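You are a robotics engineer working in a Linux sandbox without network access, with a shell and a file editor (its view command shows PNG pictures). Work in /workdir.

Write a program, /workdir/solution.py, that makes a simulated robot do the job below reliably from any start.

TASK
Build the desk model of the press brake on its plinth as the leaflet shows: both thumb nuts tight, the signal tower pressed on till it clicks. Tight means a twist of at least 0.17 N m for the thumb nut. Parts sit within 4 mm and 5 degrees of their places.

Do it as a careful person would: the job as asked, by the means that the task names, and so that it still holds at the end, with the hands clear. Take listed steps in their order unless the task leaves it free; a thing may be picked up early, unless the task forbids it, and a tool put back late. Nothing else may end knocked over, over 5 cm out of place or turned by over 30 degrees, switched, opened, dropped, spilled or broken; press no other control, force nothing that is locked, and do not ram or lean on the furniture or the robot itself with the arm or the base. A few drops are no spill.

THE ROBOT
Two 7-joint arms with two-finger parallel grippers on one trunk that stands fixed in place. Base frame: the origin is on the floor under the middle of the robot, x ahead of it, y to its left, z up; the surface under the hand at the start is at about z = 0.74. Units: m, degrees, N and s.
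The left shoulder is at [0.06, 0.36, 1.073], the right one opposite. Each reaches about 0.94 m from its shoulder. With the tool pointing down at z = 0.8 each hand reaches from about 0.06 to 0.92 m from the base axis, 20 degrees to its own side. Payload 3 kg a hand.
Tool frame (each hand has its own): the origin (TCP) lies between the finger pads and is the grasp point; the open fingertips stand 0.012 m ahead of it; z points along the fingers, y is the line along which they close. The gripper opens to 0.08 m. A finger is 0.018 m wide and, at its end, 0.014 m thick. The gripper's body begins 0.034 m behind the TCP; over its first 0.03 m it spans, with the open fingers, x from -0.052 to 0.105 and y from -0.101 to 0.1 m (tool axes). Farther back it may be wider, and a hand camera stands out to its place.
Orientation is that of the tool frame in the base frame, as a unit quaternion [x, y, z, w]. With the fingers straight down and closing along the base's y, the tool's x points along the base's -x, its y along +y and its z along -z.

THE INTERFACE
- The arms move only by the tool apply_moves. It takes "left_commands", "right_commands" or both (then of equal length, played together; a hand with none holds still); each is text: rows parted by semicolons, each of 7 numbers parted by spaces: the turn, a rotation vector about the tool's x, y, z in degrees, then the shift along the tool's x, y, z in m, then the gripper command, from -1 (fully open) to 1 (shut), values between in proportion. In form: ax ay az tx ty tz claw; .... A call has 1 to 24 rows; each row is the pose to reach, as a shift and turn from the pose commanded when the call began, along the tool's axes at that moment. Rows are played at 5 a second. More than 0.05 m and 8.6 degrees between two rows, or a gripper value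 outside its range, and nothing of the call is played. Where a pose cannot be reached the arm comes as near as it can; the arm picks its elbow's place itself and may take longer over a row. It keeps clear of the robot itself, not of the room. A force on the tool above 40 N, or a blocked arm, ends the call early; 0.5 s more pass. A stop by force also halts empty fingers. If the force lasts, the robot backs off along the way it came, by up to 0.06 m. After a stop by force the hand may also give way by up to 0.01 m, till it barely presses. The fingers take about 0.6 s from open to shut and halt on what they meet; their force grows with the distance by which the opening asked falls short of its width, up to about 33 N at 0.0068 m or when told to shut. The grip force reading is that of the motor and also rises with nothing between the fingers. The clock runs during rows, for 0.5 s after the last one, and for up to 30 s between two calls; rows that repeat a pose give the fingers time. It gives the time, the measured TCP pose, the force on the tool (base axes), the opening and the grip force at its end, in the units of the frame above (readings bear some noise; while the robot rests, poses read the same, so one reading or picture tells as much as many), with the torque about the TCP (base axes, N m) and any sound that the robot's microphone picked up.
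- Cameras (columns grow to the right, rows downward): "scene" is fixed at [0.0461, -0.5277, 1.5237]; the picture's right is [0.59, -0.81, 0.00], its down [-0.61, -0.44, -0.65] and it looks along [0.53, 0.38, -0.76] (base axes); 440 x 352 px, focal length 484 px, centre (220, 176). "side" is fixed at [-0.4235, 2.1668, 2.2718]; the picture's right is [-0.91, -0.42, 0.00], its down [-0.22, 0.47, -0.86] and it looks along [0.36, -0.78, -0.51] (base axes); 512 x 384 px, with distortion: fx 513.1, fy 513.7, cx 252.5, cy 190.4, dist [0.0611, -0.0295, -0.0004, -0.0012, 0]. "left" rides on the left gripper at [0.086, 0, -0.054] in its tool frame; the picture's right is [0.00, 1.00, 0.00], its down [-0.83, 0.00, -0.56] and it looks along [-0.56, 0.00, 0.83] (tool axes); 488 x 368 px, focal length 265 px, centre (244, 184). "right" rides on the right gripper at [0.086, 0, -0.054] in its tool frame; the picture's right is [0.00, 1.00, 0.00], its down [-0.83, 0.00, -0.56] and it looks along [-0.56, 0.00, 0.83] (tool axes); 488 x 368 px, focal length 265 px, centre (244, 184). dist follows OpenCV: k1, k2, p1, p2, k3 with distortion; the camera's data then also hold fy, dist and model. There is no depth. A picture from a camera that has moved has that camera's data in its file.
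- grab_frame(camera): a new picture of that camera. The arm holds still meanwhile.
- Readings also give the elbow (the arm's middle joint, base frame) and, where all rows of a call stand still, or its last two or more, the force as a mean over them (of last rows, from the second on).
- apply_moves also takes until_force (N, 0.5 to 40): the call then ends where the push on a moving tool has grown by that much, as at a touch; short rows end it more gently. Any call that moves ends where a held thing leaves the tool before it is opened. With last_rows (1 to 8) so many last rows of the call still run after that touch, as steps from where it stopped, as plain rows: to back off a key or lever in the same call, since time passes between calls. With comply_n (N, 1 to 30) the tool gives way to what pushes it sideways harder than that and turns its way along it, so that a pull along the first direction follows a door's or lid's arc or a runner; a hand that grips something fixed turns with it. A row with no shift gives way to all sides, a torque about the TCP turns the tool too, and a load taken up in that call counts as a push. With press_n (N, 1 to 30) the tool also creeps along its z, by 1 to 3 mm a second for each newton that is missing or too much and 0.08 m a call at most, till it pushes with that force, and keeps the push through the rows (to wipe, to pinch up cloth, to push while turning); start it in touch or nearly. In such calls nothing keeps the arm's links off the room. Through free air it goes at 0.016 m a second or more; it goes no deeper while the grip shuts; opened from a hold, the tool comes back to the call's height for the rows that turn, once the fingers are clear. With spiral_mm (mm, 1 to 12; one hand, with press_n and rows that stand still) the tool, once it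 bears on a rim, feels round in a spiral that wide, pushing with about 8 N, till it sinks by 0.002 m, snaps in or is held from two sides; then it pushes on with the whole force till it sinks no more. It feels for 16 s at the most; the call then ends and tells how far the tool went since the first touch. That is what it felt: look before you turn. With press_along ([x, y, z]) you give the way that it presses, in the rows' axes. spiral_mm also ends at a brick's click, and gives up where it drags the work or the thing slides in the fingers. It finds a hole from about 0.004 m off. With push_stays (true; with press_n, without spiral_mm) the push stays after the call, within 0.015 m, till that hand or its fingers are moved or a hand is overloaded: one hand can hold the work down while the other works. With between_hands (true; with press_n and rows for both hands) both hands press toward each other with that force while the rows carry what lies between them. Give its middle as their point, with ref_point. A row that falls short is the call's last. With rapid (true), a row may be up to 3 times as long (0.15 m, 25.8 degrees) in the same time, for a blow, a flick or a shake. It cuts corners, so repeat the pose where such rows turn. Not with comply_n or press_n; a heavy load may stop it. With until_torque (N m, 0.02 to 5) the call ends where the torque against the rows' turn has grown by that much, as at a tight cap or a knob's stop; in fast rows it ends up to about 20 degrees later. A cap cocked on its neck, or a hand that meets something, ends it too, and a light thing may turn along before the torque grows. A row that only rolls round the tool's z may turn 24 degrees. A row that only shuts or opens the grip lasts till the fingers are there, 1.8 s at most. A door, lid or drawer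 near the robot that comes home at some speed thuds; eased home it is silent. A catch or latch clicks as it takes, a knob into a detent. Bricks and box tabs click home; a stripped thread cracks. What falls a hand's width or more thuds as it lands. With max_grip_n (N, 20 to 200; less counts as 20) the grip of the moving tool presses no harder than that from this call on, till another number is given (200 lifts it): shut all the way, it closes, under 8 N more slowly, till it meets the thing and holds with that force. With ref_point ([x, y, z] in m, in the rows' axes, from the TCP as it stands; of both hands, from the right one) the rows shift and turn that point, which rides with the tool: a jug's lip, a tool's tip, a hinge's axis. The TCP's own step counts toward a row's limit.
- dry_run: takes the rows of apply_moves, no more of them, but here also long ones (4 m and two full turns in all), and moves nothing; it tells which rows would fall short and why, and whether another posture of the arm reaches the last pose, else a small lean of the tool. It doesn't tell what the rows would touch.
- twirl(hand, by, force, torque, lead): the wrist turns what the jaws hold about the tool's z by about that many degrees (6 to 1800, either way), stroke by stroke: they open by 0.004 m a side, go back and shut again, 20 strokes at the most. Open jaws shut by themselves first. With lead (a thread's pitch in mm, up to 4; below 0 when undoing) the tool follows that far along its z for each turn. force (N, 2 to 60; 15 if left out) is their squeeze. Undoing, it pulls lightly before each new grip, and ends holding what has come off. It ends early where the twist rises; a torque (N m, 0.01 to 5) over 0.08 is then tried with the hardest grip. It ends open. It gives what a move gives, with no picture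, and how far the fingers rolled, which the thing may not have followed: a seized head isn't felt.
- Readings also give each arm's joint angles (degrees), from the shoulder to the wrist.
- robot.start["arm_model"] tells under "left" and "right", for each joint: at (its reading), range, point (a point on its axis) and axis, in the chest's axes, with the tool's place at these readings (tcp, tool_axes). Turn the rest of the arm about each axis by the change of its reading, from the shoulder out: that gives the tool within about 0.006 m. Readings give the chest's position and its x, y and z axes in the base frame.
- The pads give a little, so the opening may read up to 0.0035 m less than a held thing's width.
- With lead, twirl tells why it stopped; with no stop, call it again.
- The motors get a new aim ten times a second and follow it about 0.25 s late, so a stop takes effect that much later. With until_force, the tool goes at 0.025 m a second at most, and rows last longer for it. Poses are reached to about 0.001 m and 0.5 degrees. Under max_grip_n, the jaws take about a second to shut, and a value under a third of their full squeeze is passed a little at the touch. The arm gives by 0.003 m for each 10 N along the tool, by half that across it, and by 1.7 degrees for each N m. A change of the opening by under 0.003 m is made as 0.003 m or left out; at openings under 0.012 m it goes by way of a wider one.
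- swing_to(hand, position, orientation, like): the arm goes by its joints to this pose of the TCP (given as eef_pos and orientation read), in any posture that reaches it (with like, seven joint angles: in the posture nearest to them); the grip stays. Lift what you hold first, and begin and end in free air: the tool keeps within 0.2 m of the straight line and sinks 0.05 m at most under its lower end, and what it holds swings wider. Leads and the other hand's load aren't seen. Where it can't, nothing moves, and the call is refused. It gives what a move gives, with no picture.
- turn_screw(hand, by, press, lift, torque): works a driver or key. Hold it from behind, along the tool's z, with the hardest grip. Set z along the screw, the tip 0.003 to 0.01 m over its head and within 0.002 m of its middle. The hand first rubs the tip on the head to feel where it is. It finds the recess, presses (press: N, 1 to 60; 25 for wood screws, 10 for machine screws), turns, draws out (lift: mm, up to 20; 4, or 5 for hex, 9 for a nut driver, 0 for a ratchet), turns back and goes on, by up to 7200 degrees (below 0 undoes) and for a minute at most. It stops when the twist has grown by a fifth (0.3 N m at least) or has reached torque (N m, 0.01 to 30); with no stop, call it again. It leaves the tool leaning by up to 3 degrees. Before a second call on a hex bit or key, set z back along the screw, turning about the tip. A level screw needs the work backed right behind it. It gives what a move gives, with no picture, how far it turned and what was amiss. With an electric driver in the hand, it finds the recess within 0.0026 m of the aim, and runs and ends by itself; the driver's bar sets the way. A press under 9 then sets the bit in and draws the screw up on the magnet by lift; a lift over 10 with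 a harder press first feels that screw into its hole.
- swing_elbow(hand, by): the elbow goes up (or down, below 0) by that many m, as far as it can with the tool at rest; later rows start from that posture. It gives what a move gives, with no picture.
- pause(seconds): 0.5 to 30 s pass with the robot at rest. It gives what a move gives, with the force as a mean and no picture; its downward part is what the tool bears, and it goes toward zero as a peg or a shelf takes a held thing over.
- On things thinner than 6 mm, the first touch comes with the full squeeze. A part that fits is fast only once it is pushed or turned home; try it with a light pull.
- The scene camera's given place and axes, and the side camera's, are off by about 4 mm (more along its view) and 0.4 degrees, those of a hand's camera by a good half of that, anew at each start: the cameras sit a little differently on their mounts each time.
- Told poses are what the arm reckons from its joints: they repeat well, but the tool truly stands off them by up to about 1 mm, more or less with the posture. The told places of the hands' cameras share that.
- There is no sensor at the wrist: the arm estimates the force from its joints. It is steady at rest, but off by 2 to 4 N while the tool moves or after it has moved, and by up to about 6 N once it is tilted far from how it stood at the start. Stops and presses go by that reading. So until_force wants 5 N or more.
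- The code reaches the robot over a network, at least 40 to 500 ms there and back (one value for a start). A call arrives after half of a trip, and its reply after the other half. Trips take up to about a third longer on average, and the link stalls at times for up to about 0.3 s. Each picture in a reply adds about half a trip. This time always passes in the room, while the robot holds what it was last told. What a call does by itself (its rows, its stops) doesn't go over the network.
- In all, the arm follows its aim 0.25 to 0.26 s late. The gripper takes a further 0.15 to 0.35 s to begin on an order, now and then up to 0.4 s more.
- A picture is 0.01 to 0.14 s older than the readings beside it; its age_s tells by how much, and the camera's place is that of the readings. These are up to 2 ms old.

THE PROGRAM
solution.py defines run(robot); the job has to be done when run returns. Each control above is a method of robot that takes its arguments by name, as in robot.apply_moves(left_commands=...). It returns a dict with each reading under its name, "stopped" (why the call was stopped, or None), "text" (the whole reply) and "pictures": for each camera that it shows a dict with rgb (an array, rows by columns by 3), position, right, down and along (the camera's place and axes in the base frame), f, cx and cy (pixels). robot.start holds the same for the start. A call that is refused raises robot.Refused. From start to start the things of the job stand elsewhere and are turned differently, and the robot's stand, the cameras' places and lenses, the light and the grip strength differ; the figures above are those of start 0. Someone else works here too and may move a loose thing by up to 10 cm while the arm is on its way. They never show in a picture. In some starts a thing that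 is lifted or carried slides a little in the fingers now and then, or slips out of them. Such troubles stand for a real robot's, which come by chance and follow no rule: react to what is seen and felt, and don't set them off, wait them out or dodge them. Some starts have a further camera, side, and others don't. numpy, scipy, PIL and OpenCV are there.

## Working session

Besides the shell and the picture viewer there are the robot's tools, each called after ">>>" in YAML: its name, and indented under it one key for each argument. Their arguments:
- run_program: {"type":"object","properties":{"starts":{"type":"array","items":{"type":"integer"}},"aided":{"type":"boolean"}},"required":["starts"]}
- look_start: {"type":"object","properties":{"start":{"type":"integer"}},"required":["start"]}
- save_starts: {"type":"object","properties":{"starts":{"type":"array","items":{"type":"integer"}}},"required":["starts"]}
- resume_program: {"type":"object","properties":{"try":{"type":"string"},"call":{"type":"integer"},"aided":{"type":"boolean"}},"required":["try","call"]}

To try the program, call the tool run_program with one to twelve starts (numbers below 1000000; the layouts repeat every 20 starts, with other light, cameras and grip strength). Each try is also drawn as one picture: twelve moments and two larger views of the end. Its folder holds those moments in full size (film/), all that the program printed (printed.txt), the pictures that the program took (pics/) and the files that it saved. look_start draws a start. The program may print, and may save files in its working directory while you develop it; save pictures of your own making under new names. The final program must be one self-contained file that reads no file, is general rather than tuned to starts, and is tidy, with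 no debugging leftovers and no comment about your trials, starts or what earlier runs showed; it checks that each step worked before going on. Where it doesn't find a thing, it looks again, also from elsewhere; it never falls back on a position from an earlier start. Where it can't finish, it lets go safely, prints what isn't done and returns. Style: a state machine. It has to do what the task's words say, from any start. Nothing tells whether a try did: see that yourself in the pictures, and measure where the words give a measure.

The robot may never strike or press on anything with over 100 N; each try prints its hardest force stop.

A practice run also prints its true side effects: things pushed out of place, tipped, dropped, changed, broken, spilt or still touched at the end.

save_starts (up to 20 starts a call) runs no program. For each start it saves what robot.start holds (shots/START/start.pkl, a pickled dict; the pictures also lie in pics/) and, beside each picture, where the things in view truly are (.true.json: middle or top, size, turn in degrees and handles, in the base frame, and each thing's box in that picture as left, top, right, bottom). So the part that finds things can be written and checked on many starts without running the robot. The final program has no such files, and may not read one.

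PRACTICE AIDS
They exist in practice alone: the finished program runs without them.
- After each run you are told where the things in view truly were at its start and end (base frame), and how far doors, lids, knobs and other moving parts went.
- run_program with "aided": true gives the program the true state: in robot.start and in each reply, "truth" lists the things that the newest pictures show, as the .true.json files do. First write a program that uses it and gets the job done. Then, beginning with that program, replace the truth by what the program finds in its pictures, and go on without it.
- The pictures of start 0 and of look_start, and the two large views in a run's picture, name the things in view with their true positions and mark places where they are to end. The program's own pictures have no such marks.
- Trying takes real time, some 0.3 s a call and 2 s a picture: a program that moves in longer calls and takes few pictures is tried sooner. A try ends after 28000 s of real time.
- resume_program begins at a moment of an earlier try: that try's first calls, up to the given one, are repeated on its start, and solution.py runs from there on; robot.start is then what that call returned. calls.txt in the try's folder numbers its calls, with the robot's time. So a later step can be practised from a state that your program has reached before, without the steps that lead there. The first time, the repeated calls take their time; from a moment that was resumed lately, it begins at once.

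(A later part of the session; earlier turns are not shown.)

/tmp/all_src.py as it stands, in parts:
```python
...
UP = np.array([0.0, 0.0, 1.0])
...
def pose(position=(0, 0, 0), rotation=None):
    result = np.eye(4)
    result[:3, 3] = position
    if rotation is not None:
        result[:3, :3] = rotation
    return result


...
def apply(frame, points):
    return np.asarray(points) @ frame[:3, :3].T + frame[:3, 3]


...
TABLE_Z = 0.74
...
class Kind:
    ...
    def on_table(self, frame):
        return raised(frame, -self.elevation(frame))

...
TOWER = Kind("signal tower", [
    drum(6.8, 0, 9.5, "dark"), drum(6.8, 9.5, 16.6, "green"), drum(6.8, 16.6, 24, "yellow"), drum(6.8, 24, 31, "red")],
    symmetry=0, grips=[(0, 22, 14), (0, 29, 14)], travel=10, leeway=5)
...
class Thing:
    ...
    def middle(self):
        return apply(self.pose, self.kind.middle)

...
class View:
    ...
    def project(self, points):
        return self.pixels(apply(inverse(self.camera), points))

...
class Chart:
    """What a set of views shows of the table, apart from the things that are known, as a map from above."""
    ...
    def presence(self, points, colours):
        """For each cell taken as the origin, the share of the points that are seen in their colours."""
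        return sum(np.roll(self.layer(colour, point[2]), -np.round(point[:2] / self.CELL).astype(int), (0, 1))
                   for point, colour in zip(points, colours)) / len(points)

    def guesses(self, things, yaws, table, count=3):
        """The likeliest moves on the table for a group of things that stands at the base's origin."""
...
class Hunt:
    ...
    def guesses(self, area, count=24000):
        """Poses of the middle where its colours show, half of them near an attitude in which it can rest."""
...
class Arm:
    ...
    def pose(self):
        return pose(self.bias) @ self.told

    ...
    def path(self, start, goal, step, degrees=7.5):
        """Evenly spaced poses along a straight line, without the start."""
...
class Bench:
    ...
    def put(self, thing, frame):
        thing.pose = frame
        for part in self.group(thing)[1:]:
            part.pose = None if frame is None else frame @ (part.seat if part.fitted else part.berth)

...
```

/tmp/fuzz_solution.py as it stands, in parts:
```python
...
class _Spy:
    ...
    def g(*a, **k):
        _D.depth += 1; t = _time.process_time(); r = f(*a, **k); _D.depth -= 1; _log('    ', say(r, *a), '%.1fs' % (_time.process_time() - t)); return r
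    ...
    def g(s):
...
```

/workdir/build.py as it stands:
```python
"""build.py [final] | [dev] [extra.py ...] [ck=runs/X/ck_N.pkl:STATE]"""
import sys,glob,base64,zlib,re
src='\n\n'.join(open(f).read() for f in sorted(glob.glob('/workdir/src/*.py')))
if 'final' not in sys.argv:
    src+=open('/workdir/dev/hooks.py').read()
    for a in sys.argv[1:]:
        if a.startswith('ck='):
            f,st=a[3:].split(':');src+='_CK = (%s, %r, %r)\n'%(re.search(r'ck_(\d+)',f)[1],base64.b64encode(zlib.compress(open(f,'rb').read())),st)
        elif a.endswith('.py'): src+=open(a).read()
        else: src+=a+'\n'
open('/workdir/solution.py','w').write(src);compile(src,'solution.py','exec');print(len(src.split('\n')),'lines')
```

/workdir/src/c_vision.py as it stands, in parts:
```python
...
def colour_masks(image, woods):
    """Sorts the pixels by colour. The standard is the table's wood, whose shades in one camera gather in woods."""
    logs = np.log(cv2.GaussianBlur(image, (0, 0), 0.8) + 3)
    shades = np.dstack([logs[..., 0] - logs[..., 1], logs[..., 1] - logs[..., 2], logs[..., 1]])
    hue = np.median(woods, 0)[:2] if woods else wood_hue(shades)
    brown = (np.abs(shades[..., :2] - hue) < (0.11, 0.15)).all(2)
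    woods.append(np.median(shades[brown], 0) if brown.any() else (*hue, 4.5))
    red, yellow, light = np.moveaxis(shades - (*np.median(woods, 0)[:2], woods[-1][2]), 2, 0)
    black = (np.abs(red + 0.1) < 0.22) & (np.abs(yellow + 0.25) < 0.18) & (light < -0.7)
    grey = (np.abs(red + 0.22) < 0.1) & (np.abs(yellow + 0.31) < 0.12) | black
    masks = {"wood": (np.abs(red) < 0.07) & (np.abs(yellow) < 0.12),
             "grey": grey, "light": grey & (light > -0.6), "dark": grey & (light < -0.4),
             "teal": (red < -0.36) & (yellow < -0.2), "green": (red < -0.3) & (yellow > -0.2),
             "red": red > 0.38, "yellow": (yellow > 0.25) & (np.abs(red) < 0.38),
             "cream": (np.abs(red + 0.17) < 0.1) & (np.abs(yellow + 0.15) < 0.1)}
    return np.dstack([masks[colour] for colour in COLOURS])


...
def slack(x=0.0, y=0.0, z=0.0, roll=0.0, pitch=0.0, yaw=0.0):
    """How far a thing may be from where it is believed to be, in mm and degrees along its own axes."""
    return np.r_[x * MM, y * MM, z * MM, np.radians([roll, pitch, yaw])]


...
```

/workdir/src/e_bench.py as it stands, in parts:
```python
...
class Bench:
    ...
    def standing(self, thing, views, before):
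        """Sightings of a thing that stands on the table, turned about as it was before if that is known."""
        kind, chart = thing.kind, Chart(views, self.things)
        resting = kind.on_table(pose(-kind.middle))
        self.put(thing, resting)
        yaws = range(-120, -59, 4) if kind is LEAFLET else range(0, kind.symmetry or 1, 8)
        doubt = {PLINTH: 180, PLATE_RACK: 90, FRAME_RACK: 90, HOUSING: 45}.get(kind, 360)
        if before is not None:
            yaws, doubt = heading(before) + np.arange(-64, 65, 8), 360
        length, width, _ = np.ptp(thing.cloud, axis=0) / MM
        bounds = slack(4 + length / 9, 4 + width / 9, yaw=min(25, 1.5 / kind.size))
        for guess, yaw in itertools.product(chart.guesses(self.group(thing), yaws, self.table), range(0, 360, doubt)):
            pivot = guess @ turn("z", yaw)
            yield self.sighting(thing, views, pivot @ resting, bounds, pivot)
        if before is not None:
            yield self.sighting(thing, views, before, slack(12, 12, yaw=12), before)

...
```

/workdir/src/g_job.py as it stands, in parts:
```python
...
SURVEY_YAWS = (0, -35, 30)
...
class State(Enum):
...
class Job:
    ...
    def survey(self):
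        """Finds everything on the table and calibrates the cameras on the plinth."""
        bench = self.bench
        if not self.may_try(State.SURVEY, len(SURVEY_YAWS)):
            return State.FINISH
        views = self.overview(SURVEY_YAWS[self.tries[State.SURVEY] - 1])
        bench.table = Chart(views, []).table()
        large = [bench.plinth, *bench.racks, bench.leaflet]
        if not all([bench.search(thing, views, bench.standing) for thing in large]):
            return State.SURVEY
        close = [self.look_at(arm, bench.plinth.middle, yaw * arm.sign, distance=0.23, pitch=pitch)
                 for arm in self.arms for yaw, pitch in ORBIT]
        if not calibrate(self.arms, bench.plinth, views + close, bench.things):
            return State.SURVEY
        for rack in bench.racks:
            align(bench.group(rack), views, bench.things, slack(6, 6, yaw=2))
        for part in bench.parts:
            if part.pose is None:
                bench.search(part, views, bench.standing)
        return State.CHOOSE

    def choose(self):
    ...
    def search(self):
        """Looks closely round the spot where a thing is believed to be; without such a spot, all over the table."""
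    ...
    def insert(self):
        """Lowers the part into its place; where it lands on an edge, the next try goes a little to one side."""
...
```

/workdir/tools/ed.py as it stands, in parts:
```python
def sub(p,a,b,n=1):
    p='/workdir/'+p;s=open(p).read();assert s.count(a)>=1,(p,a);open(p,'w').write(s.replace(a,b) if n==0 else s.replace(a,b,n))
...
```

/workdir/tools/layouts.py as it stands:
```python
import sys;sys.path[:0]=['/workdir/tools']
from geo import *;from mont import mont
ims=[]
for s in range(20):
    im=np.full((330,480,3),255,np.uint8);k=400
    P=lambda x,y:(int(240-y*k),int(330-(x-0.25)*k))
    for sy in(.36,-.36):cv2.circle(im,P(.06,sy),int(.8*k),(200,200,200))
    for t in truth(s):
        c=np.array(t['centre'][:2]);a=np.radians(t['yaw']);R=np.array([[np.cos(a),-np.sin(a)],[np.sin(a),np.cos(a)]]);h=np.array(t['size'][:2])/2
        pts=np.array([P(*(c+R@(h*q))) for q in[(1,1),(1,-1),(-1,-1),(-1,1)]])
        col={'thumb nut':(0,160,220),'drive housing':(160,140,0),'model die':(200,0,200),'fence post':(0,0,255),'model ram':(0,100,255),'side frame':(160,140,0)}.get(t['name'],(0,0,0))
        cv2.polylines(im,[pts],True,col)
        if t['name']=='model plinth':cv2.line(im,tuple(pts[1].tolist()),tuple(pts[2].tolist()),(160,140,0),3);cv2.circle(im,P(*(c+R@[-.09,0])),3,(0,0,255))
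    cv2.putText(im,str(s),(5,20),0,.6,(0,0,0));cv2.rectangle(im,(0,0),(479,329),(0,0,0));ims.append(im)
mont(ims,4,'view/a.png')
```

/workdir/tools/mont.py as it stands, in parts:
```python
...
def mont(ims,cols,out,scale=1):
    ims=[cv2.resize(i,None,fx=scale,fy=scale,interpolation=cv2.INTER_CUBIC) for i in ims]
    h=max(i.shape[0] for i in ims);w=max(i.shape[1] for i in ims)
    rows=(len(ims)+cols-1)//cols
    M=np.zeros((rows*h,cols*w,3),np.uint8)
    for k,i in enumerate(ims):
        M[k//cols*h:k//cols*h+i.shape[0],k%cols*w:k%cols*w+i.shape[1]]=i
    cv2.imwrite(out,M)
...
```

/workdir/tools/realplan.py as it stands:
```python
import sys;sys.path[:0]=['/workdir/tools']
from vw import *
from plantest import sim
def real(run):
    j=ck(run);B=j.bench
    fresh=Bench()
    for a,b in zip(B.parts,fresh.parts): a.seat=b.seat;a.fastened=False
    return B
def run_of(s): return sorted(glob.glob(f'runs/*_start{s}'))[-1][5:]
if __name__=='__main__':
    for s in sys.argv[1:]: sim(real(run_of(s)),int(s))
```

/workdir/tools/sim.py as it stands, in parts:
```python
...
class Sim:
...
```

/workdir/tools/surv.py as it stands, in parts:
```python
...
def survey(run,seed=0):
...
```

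```bash
cd /workdir && for s in 164 170 171; do echo "=== $s"; d=$(ls -d runs/sim_s${s}_3 /tmp/sim_s${s}_3 sim/sim_s${s}_3 2>/dev/null | head -1); echo $d; grep -v "^   #\|^        err" $d/log.txt | tail -$([ $s = 171 ] && echo 40 || echo 28) | cut -c1-260 | head -28; done; grep -n "runs\|glob" tools/st.py
```

```text
=== 164
runs/sim_s164_3
CARRY drive housing @284 t=603 cpu=89
SEARCH drive housing @287 t=610 cpu=89
     search drive housing (array([ 0.67, -0.03,  0.82]), 126, array([0.79, 0.51, 0.34]), np.float64(0.69), 'truth-est [-0.17 -0.23 -0.01] yaw 0 tilt 72') 4.8s
SEARCH drive housing @295 t=626 cpu=95
     search drive housing (array([ 0.67, -0.03,  0.82]), 126, array([0.8 , 0.52, 0.32]), np.float64(0.75), 'truth-est [-0.22 -0.18 -0.01] yaw 0 tilt 72') 4.8s
CHOOSE  @304 t=644 cpu=100
APPROACH FIT drive housing left cost 1.3 pitch 0 grip [ 0.  0. 35.] w 21 up [0. 0. 1.] @304 t=644 cpu=127
     align drive housing 1 [0.29 0.12 0.   0.   0.   0.11] e 0.87 c 0.99 truth-est [-0.35  0.07 -0.4 ] yaw -0 tilt 0
GRASP drive housing @308 t=656 cpu=127
CARRY drive housing @311 t=663 cpu=127
AIM drive housing @313 t=671 cpu=127
     align plinth 8 [ 0.12 -0.05  0.    0.    0.   -0.03] e 0.83 c 0.96 truth-est [-0.07  0.07  0.  ] yaw 0 tilt 0
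     align plinth 8 [-0.15  0.1   0.35  0.    0.    0.01] e 0.84 c 0.97 truth-est [ 0.08 -0.03 -0.35] yaw 0 tilt 0
     align plinth 8 [ 0.13 -0.12 -0.37  0.    0.   -0.01] e 0.83 c 0.96 truth-est [-0.05  0.09  0.02] yaw 0 tilt 0
     align ram 1 [ 0.09 -0.09  0.   -0.03 -0.    0.  ] e 0.83 c 0.92 truth-est [-0.05 -0.01  0.02] yaw 0 tilt 0
     align drive housing 1 [-0.1  -0.13 -0.37 -0.03 -0.04  0.01] e 0.83 c 1.00 truth-est [-0.24  0.13 -0.03] yaw -0 tilt 0
     align drive housing 1 [-0.12 -0.13 -0.39 -0.03 -0.07  0.01] e 0.83 c 1.00 truth-est [-0.21  0.13 -0.01] yaw -0 tilt 0
     align drive housing 1 [ 0.   -0.   -0.   -0.01 -0.    0.01] e 0.83 c 1.00 truth-est [-0.21  0.13 -0.01] yaw -0 tilt 0
INSERT drive housing @315 t=671 cpu=129
RELEASE drive housing @318 t=679 cpu=129
INSPECT drive housing @320 t=682 cpu=129
     align plinth 8 [-0.01  0.04 -0.    0.    0.   -0.02] e 0.84 c 0.96 truth-est [-0.04  0.05  0.  ] yaw 0 tilt 0
     align plinth 8 [-0.11  0.08  0.34  0.    0.    0.03] e 0.84 c 0.97 truth-est [ 0.07 -0.03 -0.34] yaw -0 tilt 0
     align plinth 8 [ 0.06 -0.07 -0.4   0.    0.   -0.03] e 0.84 c 0.97 truth-est [0.01 0.04 0.06] yaw 0 tilt 0
     align drive housing 1 [ 0.09 -0.11  0.05 -0.07  0.25  0.14] e 0.80 c 0.96 truth-est [-0.15  0.15  0.01] yaw -0 tilt 0
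     align drive housing 1 [-0.14 -0.26  0.09 -0.28  0.62  0.37] e 0.80 c 0.95 truth-est [-0.05  0.23 -0.03] yaw -0 tilt 0
CHOOSE  @323 t=686 cpu=130
FINISH  @323 t=686 cpu=155
=== 170
runs/sim_s170_3
     align thumb nut 1 [-0.21 -0.05  0.18  0.02 -0.    0.  ] e 0.76 c 0.99 truth-est [ 0.21  0.05 -0.18] yaw 0 tilt 0
     align thumb nut 1 [-0.76 -0.04  0.53  0.02  0.22 -0.  ] e 0.77 c 0.99 truth-est [ 0.74  0.04 -0.53] yaw 0 tilt 0
     align thumb nut 1 [-0.01 -0.    0.01  0.01  0.01  0.  ] e 0.77 c 0.99 truth-est [ 0.74  0.04 -0.54] yaw 0 tilt 0
INSERT thumb nut @313 t=665 cpu=98
START_THREAD thumb nut @316 t=670 cpu=98
TIGHTEN thumb nut @321 t=689 cpu=99
RELEASE thumb nut @360 t=773 cpu=99
INSPECT thumb nut @362 t=776 cpu=99
     align plinth 11 [-0.07 -0.17 -0.    0.    0.   -0.01] e 0.83 c 0.96 truth-est [0.09 0.14 0.  ] yaw 0 tilt 0
     align plinth 11 [-0.13  0.1   0.12  0.    0.    0.02] e 0.77 c 0.90 truth-est [ 0.22  0.05 -0.12] yaw 0 tilt 0
     align plinth 11 [ 0.06  0.02  0.12  0.    0.   -0.03] e 0.86 c 0.98 truth-est [ 0.16  0.03 -0.24] yaw 0 tilt 0
     align thumb nut 1 [ 0.08 -0.05 -0.05 -0.03 -0.03 -0.  ] e 0.88 c 1.00 truth-est [-0.06 -0.11 -0.19] yaw 0 tilt 0
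     align thumb nut 1 [ 0.12 -0.13 -0.07 -0.41 -0.25 -0.  ] e 0.88 c 1.00 truth-est [-0.07 -0.06 -0.17] yaw 0 tilt 0
CHOOSE  @366 t=783 cpu=101
APPROACH FIT thumb nut right cost 3.2 pitch 0 grip [ 0.  0. 15.] w 24 up [0. 0. 1.] @366 t=783 cpu=101
     align thumb nut 1 [ 0.16 -0.21  0.    0.    0.    0.  ] e 0.85 c 1.00 truth-est [-0.05 -0.02  0.  ] yaw -0 tilt 0
GRASP thumb nut @369 t=791 cpu=101
SEARCH thumb nut @374 t=799 cpu=101
     search thumb nut (array([ 0.64, -0.4 ,  0.75]), 163, array([0., 0., 1.]), np.float64(0.85), 'truth-est [-0.07 -0.01 -0.03] yaw 0 tilt 1') 5.1s
CHOOSE  @382 t=814 cpu=107
APPROACH FIT thumb nut right cost 3.2 pitch 0 grip [ 0.  0. 15.] w 24 up [0. 0. 1.] @382 t=814 cpu=108
     align thumb nut 1 [-0.04 -0.01  0.    0.    0.    0.  ] e 0.84 c 1.00 truth-est [-0.03  0.   -0.03] yaw 0 tilt 1
GRASP thumb nut @384 t=819 cpu=108
CARRY thumb nut @387 t=825 cpu=108
SEARCH thumb nut @390 t=831 cpu=108
     search thumb nut (array([ 0.66, -0.31,  0.77]), 131, array([ 0.49,  0.  , -0.87]), np.float64(0.77), 'truth-est [-0.06 -0.01  0.27] yaw 0 tilt 150') 5.5s
CHOOSE  @398 t=845 cpu=114
FINISH  @398 t=845 cpu=119
=== 171
runs/sim_s171_3
START_THREAD thumb nut @437 t=952 cpu=124
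TIGHTEN thumb nut @441 t=968 cpu=124
RELEASE thumb nut @480 t=1051 cpu=124
INSPECT thumb nut @482 t=1054 cpu=124
     align plinth 12 [-0.04  0.01 -0.    0.    0.    0.04] e 0.79 c 0.98 truth-est [ 0.07 -0.04  0.  ] yaw -0 tilt 0
     align plinth 12 [0.1  0.05 0.23 0.   0.   0.01] e 0.82 c 0.95 truth-est [-0.03 -0.09 -0.23] yaw -0 tilt 0
     align plinth 12 [-0.05 -0.07 -0.11  0.    0.   -0.01] e 0.76 c 1.00 truth-est [ 0.02 -0.02 -0.12] yaw -0 tilt 0
     align thumb nut 1 [-0.08 -0.14 -0.01  0.08  0.   -0.  ] e 0.88 c 1.00 truth-est [ 0.07  0.13 -0.11] yaw 0 tilt 0
     align thumb nut 1 [-0.15 -0.1   0.03  0.44  0.28 -0.  ] e 0.88 c 1.00 truth-est [ 0.11  0.12 -0.15] yaw 0 tilt 0
CHOOSE  @486 t=1065 cpu=126
SEARCH signal tower @486 t=1065 cpu=126
     search signal tower (array([ 0.64, -0.28,  0.77]), 151, array([ 0.57, -0.  , -0.82]), np.float64(0.31), '') 9.2s
SEARCH signal tower @506 t=1097 cpu=137
     search signal tower None 5.3s
SEARCH signal tower @514 t=1112 cpu=143
     search signal tower (array([ 0.65, -0.28,  0.77]), 122, array([ 0.27,  0.  , -0.96]), np.float64(0.27), '') 9.4s
SEARCH signal tower @535 t=1147 cpu=153
     search signal tower (array([ 0.56, -0.11,  0.78]), -58, array([ 0.84,  0.  , -0.54]), np.float64(0.38), '') 5.1s
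SEARCH signal tower @543 t=1162 cpu=159
     search signal tower (array([ 0.63, -0.28,  0.77]), 130, array([ 0.64, -0.  , -0.77]), np.float64(0.34), '') 5.3s
SEARCH signal tower @552 t=1180 cpu=165
     search signal tower (array([ 0.81, -0.14,  0.78]), -143, array([ 0.92, -0.  , -0.4 ]), np.float64(0.43), '') 5.0s
SEARCH signal tower @561 t=1202 cpu=171
     search signal tower None 5.2s
SEARCH signal tower @570 t=1219 cpu=177
     search signal tower None 9.2s
SEARCH signal tower @591 t=1255 cpu=187
     search signal tower (array([ 0.6 , -0.28,  0.77]), 92, array([ 0.29,  0.  , -0.96]), np.float64(0.29), '') 9.2s
2:import sys,glob,re
3:for d in sorted(glob.glob(f'/workdir/runs/{sys.argv[1]}*')):
```

```bash
cd /workdir && grep -n "tower" runs/sim_s171_3/log.txt | head -5 | cut -c1-200; grep -n -i "tower" tools/sim.py tools/layouts.py | cut -c1-260; cat tools/hunt.py; grep -h "search signal" runs/023_start211/log.txt | head -2
```

```text
81:     search signal tower None 0.3s
1204:SEARCH signal tower @486 t=1065 cpu=126
1237:     search signal tower (array([ 0.64, -0.28,  0.77]), 151, array([ 0.57, -0.  , -0.82]), np.float64(0.31), '') 9.2s
1238:SEARCH signal tower @506 t=1097 cpu=137
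1251:     search signal tower None 5.3s
"""the search on rendered falls: hunt.py SLICE"""
import sys;sys.path[:0]=['/workdir/tools']
from cases import *
def err(k,A,B): return min(np.linalg.norm(apply(a-B,k.corners),axis=1).max() for a in k.alike(A))*1e3
def setup(c):
    r=Sim(LAY[c['lay']]);r.B,true=load(c);j=Job(r);B,part=load(c);j.bench=j.planner.bench=B;part.pose=c['believed']
    for a in j.arms:a.sweep(a.rest)
    return r,j,B,part,true
OV='ov' in sys.argv
def shots(n,c):
    r,j,B,part,true=setup(c);f=f'/tmp/shot{n}{OV}.pkl';spot=part.middle;arm=min(j.arms,key=lambda arm:arm.strain(tool(spot))-arm.sign*spot[1])
    if not os.path.exists(f):
        out=[]
        for a in j.arms: a.look=lambda a=a: out.append((a.side=='right',dict(r.r),r.picture(a.side)))
        j.overview(0) if OV else j.look_round(arm,part);pickle.dump(out,open(f,'wb'))
    V=[]
    for i,rep,pic in pickle.load(open(f,'rb')): arm=j.arms[i];arm.reply=arm.other.reply=rep;V.append(View(pic,arm,arm.other));V[-1].rgb=pic['rgb']
    return B,part,true,V
if __name__=='__main__':
    C=cases()
    for n in eval(sys.argv[1]):
        B,part,true,V=shots(n,C[n]);t=time.time();k=part.kind
        if OV: part.pose=None
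        B.search(part,V,B.astray,0);sc=B.match([part],V)
        e=err(k,part.pose,true.pose);print('BAD' if e>4 else 'ok',n,k.name,'lean %.0f err %.1f d %.0f match %.2f'%(lean(true.pose),e,1e3*np.linalg.norm(part.middle-true.middle),sc),'%.1fs'%(time.time()-t),flush=True)
     search signal tower (array([0.42, 0.19, 0.76]), -1, array([0., 0., 1.]), np.float64(0.45), '') 0.6s
```

```bash
cd /workdir && export OMP_NUM_THREADS=1 OPENBLAS_NUM_THREADS=1; python build.py; grep -n "LAY" tools/*.py | head -5 | cut -c1-220; cat tools/cases.py | head -40; (timeout 560 python tools/hunt.py "range(0,120,4)" ov > /tmp/h0.txt 2>&1 &); timeout 560 python tools/hunt.py "range(1,120,4)" ov > /tmp/h1.txt 2>&1; cat /tmp/h0.txt /tmp/h1.txt
```

```text
2177 lines
tools/cases.py:5:LAY={0:160,1:161,2:162,3:143,4:164,5:145,6:166,7:147,8:148,9:169,10:170,11:171,12:152,13:173,14:154,15:155,16:176,17:177,18:138,19:179}
tools/cases.py:29:    for lay in range(int(sys.argv[1]),20,2): mock.mock(LAY[lay])
tools/hunt.py:6:    r=Sim(LAY[c['lay']]);r.B,true=load(c);j=Job(r);B,part=load(c);j.bench=j.planner.bench=B;part.pose=c['believed']
tools/plantest.py:28:            if pl.sequel: out.append('RELAY');pl=pl.sequel
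"""falls of every carried part in every layout, by the stand-in's physics"""
import sys;sys.path[:0]=['/workdir/tools']
from sim import *
import data as D
LAY={0:160,1:161,2:162,3:143,4:164,5:145,6:166,7:147,8:148,9:169,10:170,11:171,12:152,13:173,14:154,15:155,16:176,17:177,18:138,19:179}
def snap(B): return dict(table=B.table,things=[(t.pose,t.fitted,t.rack is not None,t.seat) for t in B.things])
def load(c):
    B=Bench();B.table=c['table']
    for t,(p,f,r,s) in zip(B.things,c['things']): t.pose,t.fitted,t.seat=p,f,s;t.rack=t.rack if r else None;t.fastened=f
    return B,B.things[c['i']]
def cases(): return [c for f in sorted(glob.glob('/workdir/dev/cases_*.pkl')) for c in pickle.load(open(f,'rb'))]
def thumb(B,part,txt='',extra=()):
    cam=looking(part.middle,.16+part.kind.size*.6,np.degrees(np.arctan2(*(B.plinth.middle-part.middle)[1::-1]))+50,10)@LENS
    im=np.ascontiguousarray(render(cam,[(t.pose,DRAW.get(t.kind,t.kind.prisms)) for t in B.things if t.pose is not None]+list(extra),B.table,np.random.default_rng())[45:255,130:358,::-1]);cv2.putText(im,txt,(3,14),0,.45,(255,0,0),1);return im
def sheet(ims,k=7):
    ims=list(ims)
    while len(ims)%k: ims.append(ims[0]*0)
    cv2.imwrite('/workdir/view/v.png',np.vstack([np.hstack(ims[i:i+k]) for i in range(0,len(ims),k)]))
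if __name__=='__main__':
    import mock
    out=[];rng=np.random.default_rng(int(sys.argv[1]));c0=Job.carry
    def carry(s):
        p=s.plan;part,arm,B=p.part,p.arm,s.bench;s.follow_hand();poses=[raised(arm.aim,-.02),arm.aim]
        for g in s.planner.route(arm,raised(p.goal@pose(part.kind.bypass),SLIDE)@inverse(s.in_hand),part)[0]: poses+=arm.path(poses[-1],g,.03)
        k=min(int(rng.integers(0,11)),len(poses)-2);part.pose=poses[k]@s.in_hand;at=poses[min(k+2,len(poses)-1)]
        fall(part,B.things,(poses[k+1]-poses[k])[:3,3]*5*(k>0),rng.normal(0,1,3));out.append(dict(snap(B),i=B.things.index(part),lay=lay,tool=at,side=arm.side,believed=part.kind.on_table(at@s.in_hand)))
        return c0(s)
    Job.carry=carry
    for lay in range(int(sys.argv[1]),20,2): mock.mock(LAY[lay])
    pickle.dump(out,open(f'dev/cases_{sys.argv[1]}.pkl','wb'))
ok 0 back gauge lean 90 err 0.4 d 0 match 0.76 7.9s
ok 4 side frame lean 90 err 1.1 d 0 match 0.80 7.8s
ok 8 drive housing lean 90 err 0.6 d 0 match 0.77 7.5s
ok 12 thumb nut lean 180 err 1.4 d 0 match 0.67 8.0s
ok 16 fence panel lean 85 err 0.6 d 0 match 0.84 8.3s
ok 20 die lean 0 err 0.3 d 0 match 0.68 7.6s
ok 24 tie bar lean 90 err 2.3 d 1 match 0.83 7.4s
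ok 28 thumb nut lean 51 err 1.9 d 0 match 0.69 8.2s
ok 32 signal tower lean 0 err 0.8 d 0 match 0.65 9.2s
ok 36 thumb nut lean 1 err 0.8 d 0 match 0.84 8.7s
ok 40 ram lean 109 err 1.2 d 1 match 0.78 8.1s
ok 44 top cover lean 0 err 0.5 d 0 match 0.77 7.9s
ok 48 fence post lean 90 err 2.2 d 1 match 0.70 8.1s
ok 52 bed lean 1 err 0.5 d 0 match 0.79 7.3s
ok 56 side frame lean 90 err 1.4 d 0 match 0.84 7.8s
ok 60 drive housing lean 91 err 0.9 d 0 match 0.69 7.9s
ok 64 fence post lean 90 err 1.2 d 1 match 0.75 8.4s
ok 68 back gauge lean 96 err 2.0 d 1 match 0.78 7.8s
ok 72 side frame lean 21 err 1.0 d 1 match 0.63 7.7s
ok 76 drive housing lean 74 err 1.2 d 1 match 0.54 7.4s
ok 80 thumb nut lean 0 err 0.8 d 0 match 0.81 7.9s
ok 84 fence panel lean 84 err 0.4 d 0 match 0.78 7.9s
ok 88 side frame lean 115 err 1.5 d 0 match 0.83 7.6s
ok 92 drive housing lean 90 err 0.7 d 0 match 0.61 7.6s
BAD 96 thumb nut lean 0 err 24.4 d 6 match 0.57 7.8s
ok 100 fence panel lean 84 err 0.6 d 1 match 0.81 8.1s
ok 104 side frame lean 21 err 0.5 d 0 match 0.71 7.4s
ok 108 drive housing lean 0 err 0.4 d 0 match 0.60 7.5s
ok 112 thumb nut lean 180 err 0.3 d 0 match 0.70 7.8s
ok 1 bed lean 90 err 1.3 d 0 match 0.82 7.2s
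ok 5 side frame lean 97 err 1.5 d 0 match 0.82 7.6s
ok 9 drive housing lean 90 err 0.5 d 0 match 0.69 7.3s
ok 13 fence post lean 90 err 1.5 d 0 match 0.76 7.9s
ok 17 back gauge lean 92 err 0.6 d 0 match 0.78 7.5s
ok 21 side frame lean 45 err 1.2 d 1 match 0.79 7.6s
ok 25 drive housing lean 90 err 1.5 d 0 match 0.65 7.8s
BAD 29 thumb nut lean 1 err 24.6 d 7 match 0.56 8.3s
ok 33 fence panel lean 84 err 1.0 d 1 match 0.81 9.3s
ok 37 die lean 1 err 0.5 d 0 match 0.57 7.7s
ok 41 tie bar lean 90 err 1.2 d 0 match 0.79 8.0s
ok 45 thumb nut lean 180 err 0.7 d 0 match 0.71 8.1s
ok 49 signal tower lean 90 err 0.8 d 0 match 0.76 8.2s
ok 53 drive housing lean 90 err 0.6 d 0 match 0.57 8.3s
ok 57 ram lean 113 err 1.0 d 0 match 0.87 7.9s
BAD 61 top cover lean 0 err 8.7 d 5 match 0.60 7.6s
ok 65 fence post lean 90 err 1.3 d 1 match 0.74 8.6s
ok 69 bed lean 76 err 1.1 d 0 match 0.81 7.7s
ok 73 side frame lean 90 err 1.6 d 0 match 0.86 7.9s
ok 77 drive housing lean 90 err 0.8 d 0 match 0.65 7.5s
ok 81 fence post lean 100 err 1.4 d 1 match 0.78 8.2s
ok 85 back gauge lean 94 err 0.9 d 0 match 0.77 7.6s
ok 89 side frame lean 65 err 0.4 d 0 match 0.84 8.0s
ok 93 drive housing lean 90 err 1.5 d 0 match 0.66 7.6s
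ok 97 fence post lean 90 err 0.8 d 0 match 0.76 7.9s
ok 101 back gauge lean 82 err 0.6 d 0 match 0.76 7.8s
ok 105 side frame lean 43 err 0.6 d 0 match 0.74 7.8s
ok 109 drive housing lean 90 err 0.8 d 0 match 0.77 7.4s
ok 113 fence post lean 90 err 1.1 d 1 match 0.71 8.2s
ok 117 back gauge lean 76 err 0.8 d 0 match 0.78 7.2s
```

```bash
cd /workdir && python - <<'E'
import sys;sys.path[:0]=['/workdir/tools']
from sim import *
r=Sim(171)
for t in r.B.things: print(t.kind.name,None if t.pose is None else t.middle)
E
sed -n 1,200p tools/sim.py | grep -n "move\|meddl\|rng" | cut -c1-240
```

```text
plinth [0.6  0.01 0.75]
rack of plates [0.62 0.29 0.75]
rack of frames [ 0.63 -0.25  0.75]
leaflet [0.9  0.12 0.87]
back gauge [0.55 0.33 0.77]
bed [0.6  0.3  0.77]
die [0.49 0.06 0.75]
side frame [ 0.63 -0.19  0.82]
side frame [ 0.62 -0.24  0.82]
ram [0.69 0.26 0.77]
tie bar [0.64 0.28 0.76]
drive housing [ 0.41 -0.1   0.76]
drive housing [ 0.71 -0.05  0.76]
top cover [ 0.44 -0.33  0.75]
thumb nut [ 0.39 -0.22  0.75]
thumb nut [0.42 0.02 0.75]
fence post [ 0.58 -0.32  0.8 ]
fence post [ 0.65 -0.33  0.8 ]
signal tower None
fence panel [ 0.62 -0.28  0.78]
9:def render(cam,solids,table,rng,f=265.,S=2):
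40:    return np.clip(im+rng.normal(0,1.5,im.shape),0,255).astype(np.uint8)
84:        s.B=real(run_of(n));s.held={};s.rng=np.random.default_rng(seed);s.arms={k:Arm(s,k) for k in('left','right')};s.slip=0
93:        return dict(rgb=render(cam,solids,s.B.table,s.rng),position=cam[:3,3],right=cam[:3,0],down=cam[:3,1],along=cam[:3,2],f=265.,cx=244.,cy=184.)
105:        part.pose=raised(part.pose,max(0,-part.kind.elevation(part.pose)));fall(part,B.things,v,s.rng.normal(0,1,3)*min(1,np.linalg.norm(v)*20))
106:    def apply_moves(s,**k):
114:            elif side in s.held and not s.held[side][0].fitted and s.rng.random()<s.slip*d: s.free(side,v);stopped='the held thing left the tool'
```

```bash
cd /workdir && grep -H "search signal" runs/0[12]*/log.txt | awk -F: '{print $1, $2}' | sed 's/array//g; s/np.float64//' | grep -v "0\.[4-9][0-9]*), ''" | cut -c1-150; python - <<'E'
import sys;sys.path[:0]=['/workdir/tools']
from surv import *
for r in ['020_start171','021_start171']: survey(r)
E
```

```text
runs/010_start41/log.txt      search signal tower (([0.38, 0.1 , 0.76]), -3, 0, (0.39), '') 1.0s
runs/013_start41/log.txt      search signal tower (([0.38, 0.1 , 0.76]), -1, 0, (0.38), '') 0.8s
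runs/016_start102/log.txt      search signal tower (([0.66, 0.12, 0.76]), -3, 0, (0.59), 'truth-est [-0.6   0.63 -0.5 ] yaw -0 tilt 0') 0.8s
runs/016_start103/log.txt      search signal tower (([0.54, 0.02, 0.76]), 1, 0, (0.49), 'truth-est [-0.35  0.79 -0.5 ] yaw -0 tilt 0') 0.8s
runs/016_start105/log.txt      search signal tower (([0.45, 0.39, 0.76]), 0, 0, (0.27), 'truth-est [-0.56  3.14 -0.5 ] yaw 0 tilt 0') 0.8s
runs/016_start115/log.txt      search signal tower (([0.43, 0.1 , 0.76]), 2, 0, (0.34), '') 0.8s
runs/017_start125/log.txt      search signal tower (([0.45, 0.39, 0.76]), -2, 0, (0.36), 'truth-est [-0.64  1.02 -0.5 ] yaw -0 tilt 0') 0.5s
runs/018_start125/log.txt      search signal tower (([0.45, 0.39, 0.76]), -2, ([0., 0., 1.]), (0.37), 'truth-est [-0.57  1.1  -0.5 ] yaw -0 tilt 0') 0
runs/018_start125/log.txt      search signal tower (([0.45, 0.49, 0.75]), -84, ([-1.,  0.,  0.]), (0.68), 'truth-est [ -8.17 -10.47 100.53] yaw -0 til
runs/018_start125/log.txt      search signal tower (([0.45, 0.49, 0.75]), -84, ([-1.,  0.,  0.]), (0.62), 'truth-est [ -8.17 -10.52 101.  ] yaw 0 tilt
runs/019_start141/log.txt      search signal tower (([0.38, 0.1 , 0.76]), -1, ([0., 0., 1.]), (0.36), '') 0.9s
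runs/019_start155/log.txt      search signal tower (([0.43, 0.1 , 0.76]), 1, ([0., 0., 1.]), (0.37), '') 0.8s
runs/020_start161/log.txt      search signal tower (([0.38, 0.1 , 0.76]), -1, ([0., 0., 1.]), (0.32), '') 0.5s
runs/021_start161/log.txt      search signal tower (([0.38, 0.1 , 0.76]), -1, ([0., 0., 1.]), (0.32), '') 0.5s
runs/021_start171/log.txt      search signal tower None 0.5s
runs/022_start181/log.txt      search signal tower (([0.38, 0.1 , 0.76]), -1, ([0., 0., 1.]), (0.36), '') 0.5s
runs/022_start185/log.txt      search signal tower (([0.45, 0.39, 0.76]), -1, ([0., 0., 1.]), (0.37), '') 0.4s
runs/023_start202/log.txt      search signal tower (([0.66, 0.12, 0.76]), 1, ([0., 0., 1.]), (0.59), 'truth-est [-0.65 -0.2  -0.5 ] yaw -0 tilt 0') 0.
020_start171 plint 3:71/39 plate 2:59/42 frame 1:54/26 leafl 3:55/0 cal die 1:79/65 housi 2:57/38 housi 1:55/34 cover 2:77/55 nut 2:76/8 nut 1:76/8 tower 1:41/0
021_start171 plint 3:70/39 plate 2:61/42 frame 1:55/25 leafl 3:52/0 cal die 1:80/66 housi 4:58/30 housi 2:58/29 cover 2:78/55 nut 2:77/8 nut 1:77/8 tower 1:42/0
```

```bash
cd /workdir && cat > /tmp/tw.py <<'E'
import sys;sys.path[:0]=['/workdir/tools']
from surv import *
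import surv
ims=[]
pal=np.array([(60,120,180),(128,128,128),(255,255,255),(30,30,30),(160,160,0),(0,255,0),(0,0,255),(0,255,255),(200,230,255)])
for r in ['021_start171','024_start225','021_start161','019_start155','024_start228']:
    b,V=survey(r);t=[p for p in b.parts if p.kind is TOWER][0];p=t.pose;t.pose=None
    ch=Chart(V[:8],b.things);b.put(t,TOWER.on_table(pose(-TOWER.middle)))
    pts=apply(t.pose,TOWER.patches)-TABLE_Z*UP;some=np.random.default_rng(0).choice(len(pts),70)
    pr=ch.presence(pts[some],np.array(TOWER.colours)[some]);d=np.linalg.norm(ch.places-p[:2,3],axis=2)
    print(pr[d<.012].max(),pr[d>.04].max(),[(g[:2,3]-p[:2,3])*1e3 for g in ch.guesses([t],[0],b.table)])
    t.pose=p;row=[]
    for v in V[:8]:
        u,w=v.project(t.middle[None])[0].astype(int)
        if 20<u<468 and 20<w<348:
            m=np.full((40,40,3),(255,0,255),np.uint8)
            for i in (8,0,1,2,3,4,5,6,7): m[v.colours[w-20:w+20,u-20:u+20,i]]=pal[i]
            row+=[np.clip(v.rgb[w-20:w+20,u-20:u+20,::-1]*1.6,0,255).astype(np.uint8),m]
    ims+=(row+[np.zeros((40,40,3),np.uint8)]*8)[:8]
mont(ims,8,'/workdir/view/v.png',4)
E
python /tmp/tw.py; grep "search\|calib" runs/021_start171/log.txt | head -14 | cut -c1-200
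```

```text
021_start171 plint 3:70/39 plate 2:61/42 frame 1:55/25 leafl 3:52/0 cal die 1:80/66 housi 4:58/30 housi 2:58/29 cover 2:78/55 nut 2:77/8 nut 1:77/8 tower 1:42/0
0.219853 0.24708301 [array([ 0.8 , -3.18])]
024_start225 plint 2:58/35 plate 2:61/40 frame 1:56/25 leafl 3:58/0 cal die 1:75/35 housi 2:60/47 housi 1:55/38 cover 2:83/54 nut 2:75/4 nut 1:73/4 tower 1:32/1
0.19590858 0.24107143 [array([-0.34, -6.25]), array([ 497.66, -915.25]), array([ 533.66, -915.25])]
021_start161 plint 3:73/42 plate 3:57/41 frame 1:71/34 leafl 2:66/40 cal die 1:60/47 housi 4:48/30 housi 2:34/26 cover 3:87/0 nut 2:82/6 nut 1:72/6 tower 1:32/0
0.19887434 0.24107143 [array([ 2.29, -2.73])]
019_start155 plint 3:68/39 plate 2:63/36 frame 1:51/25 leafl 3:60/0 cal die 1:33/28 housi 4:55/30 housi 2:53/30 cover 3:75/0 nut 2:79/5 nut 1:72/5 tower 1:37/1
0.18496704 0.24107143 [array([ 1.78, -1.96]), array([ 589.78, -673.96]), array([ 619.78, -673.96])]
024_start228 plint 3:78/46 plate 2:75/41 frame 1:62/27 leafl 3:66/0 cal die 1:70/40 housi 3:63/47 housi 1:62/47 cover 2:83/61 nut 2:83/7 nut 1:80/7 tower 1:61/0
0.253927 0.25426137 [array([-0.92, -0.97])]
     search plinth (array([0.6 , 0.01, 0.75]), -90, array([0., 0., 1.]), np.float64(0.7), 'truth-est [-0.04  0.31  0.  ] yaw 0 tilt 0') 1.9s
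     search rack of plates (array([0.62, 0.29, 0.75]), -116, array([0., 0., 1.]), np.float64(0.55), '') 1.8s
     search rack of frames (array([ 0.63, -0.25,  0.75]), -98, array([0., 0., 1.]), np.float64(0.54), '') 2.7s
     search leaflet (array([0.9 , 0.12, 0.87]), -87, array([0., 0., 1.]), np.float64(0.55), '') 1.1s
     calibrate True ['[ 1.57 -0.25  0.44  0.24 -0.01 -0.31 -0.16 -0.11  0.58]', '[ 0.94  1.73 -2.33 -0.01 -0.22 -0.09  0.16  0.11 -1.16]'] 2.0s
     search die (array([0.49, 0.06, 0.75]), 91, array([0., 0., 1.]), np.float64(0.78), 'truth-est [ 0.96 -0.26  0.  ] yaw -0 tilt 0') 0.7s
     search drive housing (array([ 0.41, -0.1 ,  0.76]), -157, array([0., 0., 1.]), np.float64(0.55), 'truth-est [-0.15  0.19 -0.05] yaw 3 tilt 0') 7.1s
     search drive housing (array([ 0.71, -0.05,  0.76]), 65, array([0., 0., 1.]), np.float64(0.53), 'truth-est [ 0.07  0.21 -0.05] yaw 1 tilt 0') 6.5s
     search top cover (array([ 0.44, -0.33,  0.75]), 52, array([0., 0., 1.]), np.float64(0.77), 'truth-est [ 0.97  0.19 -0.5 ] yaw -0 tilt 0') 0.8s
     search thumb nut (array([ 0.39, -0.22,  0.75]), 1, array([0., 0., 1.]), np.float64(0.74), 'truth-est [ 0.6  -0.01  0.25] yaw -0 tilt 0') 0.6s
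     search thumb nut (array([0.42, 0.02, 0.75]), 1, array([0., 0., 1.]), np.float64(0.73), 'truth-est [0.33 1.01 0.25] yaw 0 tilt 0') 0.5s
     search signal tower None 0.5s
     search ram (array([0.69, 0.26, 0.77]), 64, array([-0.  , -0.04,  1.  ]), np.float64(0.62), 'truth-est [0.23 0.33 0.07] yaw -0 tilt 2') 4.7s
     search tie bar (array([0.63, 0.22, 0.78]), 32, array([-0., -0.,  1.]), np.float64(0.73), 'truth-est [ 0.42  0.43 -0.31] yaw 0 tilt 0') 4.6s
```

View /workdir/view/v.png

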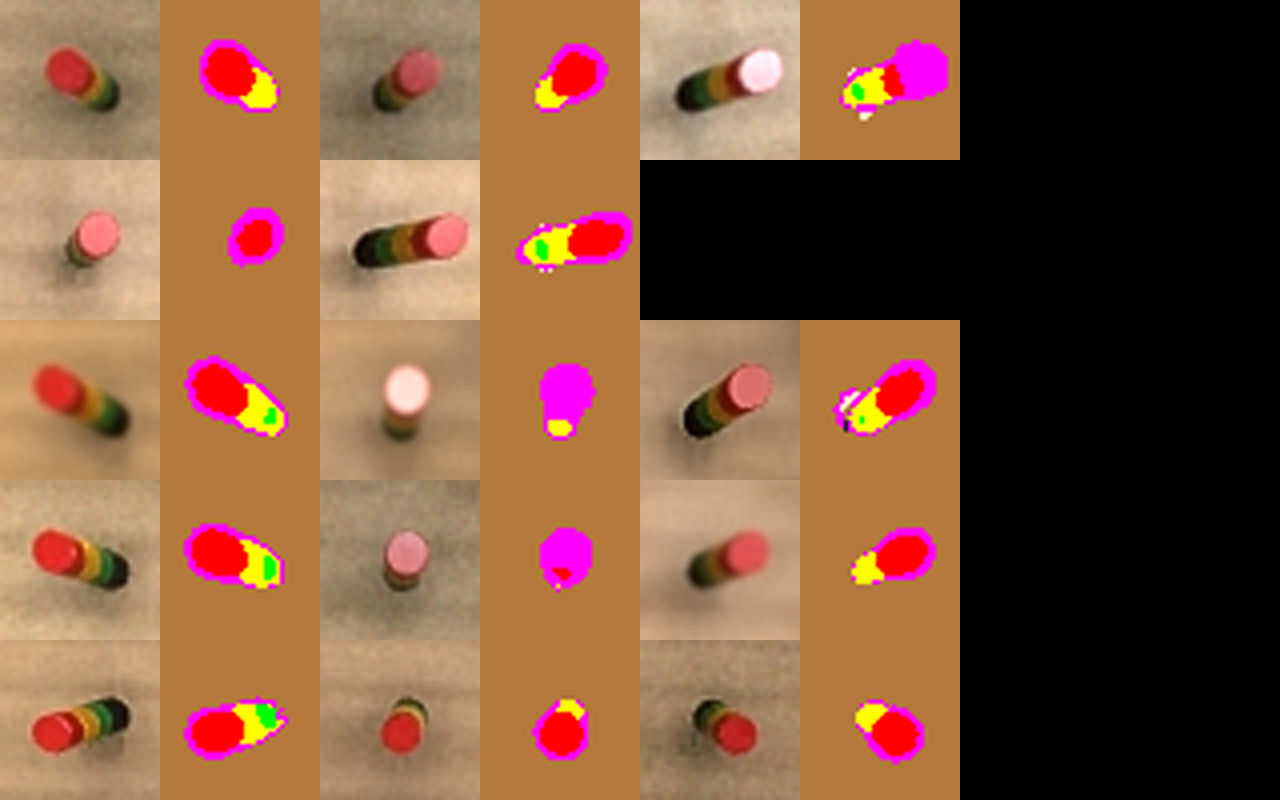

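```bash
cd /workdir && python - <<'E'
import sys;sys.path.insert(0,'tools')
from ed import *
sub('src/c_vision.py','''    masks = {"wood"''','''    pink = (red > -0.08) & (yellow < 0.4 * red - 0.21)
    masks = {"wood"''')
sub('src/c_vision.py','"red": red > 0.38,','"red": (red > 0.38) | pink,')
sub('src/e_bench.py','slack(4 + length / 9, 4 + width / 9,','slack(7 + length / 10, 7 + width / 10,')
sub('src/g_job.py','''        for part in bench.parts:
            if part.pose is None:
                bench.search(part, views, bench.standing)
        return State.CHOOSE
''','''        found = [bench.search(part, views, bench.standing) for part in bench.parts if part.pose is None]
        return State.CHOOSE if all(found) or self.tries[State.SURVEY] == len(SURVEY_YAWS) else State.SURVEY
''')
E
export OMP_NUM_THREADS=1 OPENBLAS_NUM_THREADS=1; python /tmp/tw.py
```

```text
021_start171 plint 3:70/39 plate 2:61/42 frame 1:56/25 leafl 3:51/0 cal die 2:78/34 housi 3:58/35 housi 1:56/35 cover 3:78/0 nut 2:77/7 nut 1:77/7 tower 1:52/0
0.2840489 0.28358442 [array([ 0.66, -0.09])]
024_start225 plint 2:58/35 plate 2:60/40 frame 1:57/25 leafl 3:57/0 cal die 1:75/36 housi 2:60/47 housi 1:55/36 cover 3:83/0 nut 2:75/4 nut 1:73/4 tower 1:55/2
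0.23543398 0.2514997 [array([0.31, 0.71]), array([ 498.31, -917.29]), array([ 534.31, -917.29])]
021_start161 plint 3:73/42 plate 3:59/41 frame 2:70/22 leafl 2:66/40 cal die 1:60/48 housi 4:48/30 housi 2:34/27 cover 3:87/0 nut 2:82/6 nut 1:71/6 tower 1:49/0
0.26191494 0.24107143 [array([ 2.32, -2.75])]
019_start155 plint 3:68/39 plate 2:64/36 frame 1:51/26 leafl 3:60/0 cal die 1:43/28 housi 4:55/33 housi 2:53/29 cover 3:75/0 nut 2:79/5 nut 1:72/5 tower 1:53/0
0.23953684 0.29313868 [array([1.77, 1.02]), array([ 589.77, -673.98]), array([ 619.77, -673.98])]
024_start228 plint 3:78/46 plate 2:75/41 frame 1:63/30 leafl 3:66/0 cal die 1:70/40 housi 3:63/47 housi 1:62/47 cover 3:83/0 nut 2:83/7 nut 1:80/7 tower 1:61/4
0.25395918 0.28012407 [array([-0.92, -0.97]), array([ 296.08, -621.97])]
```

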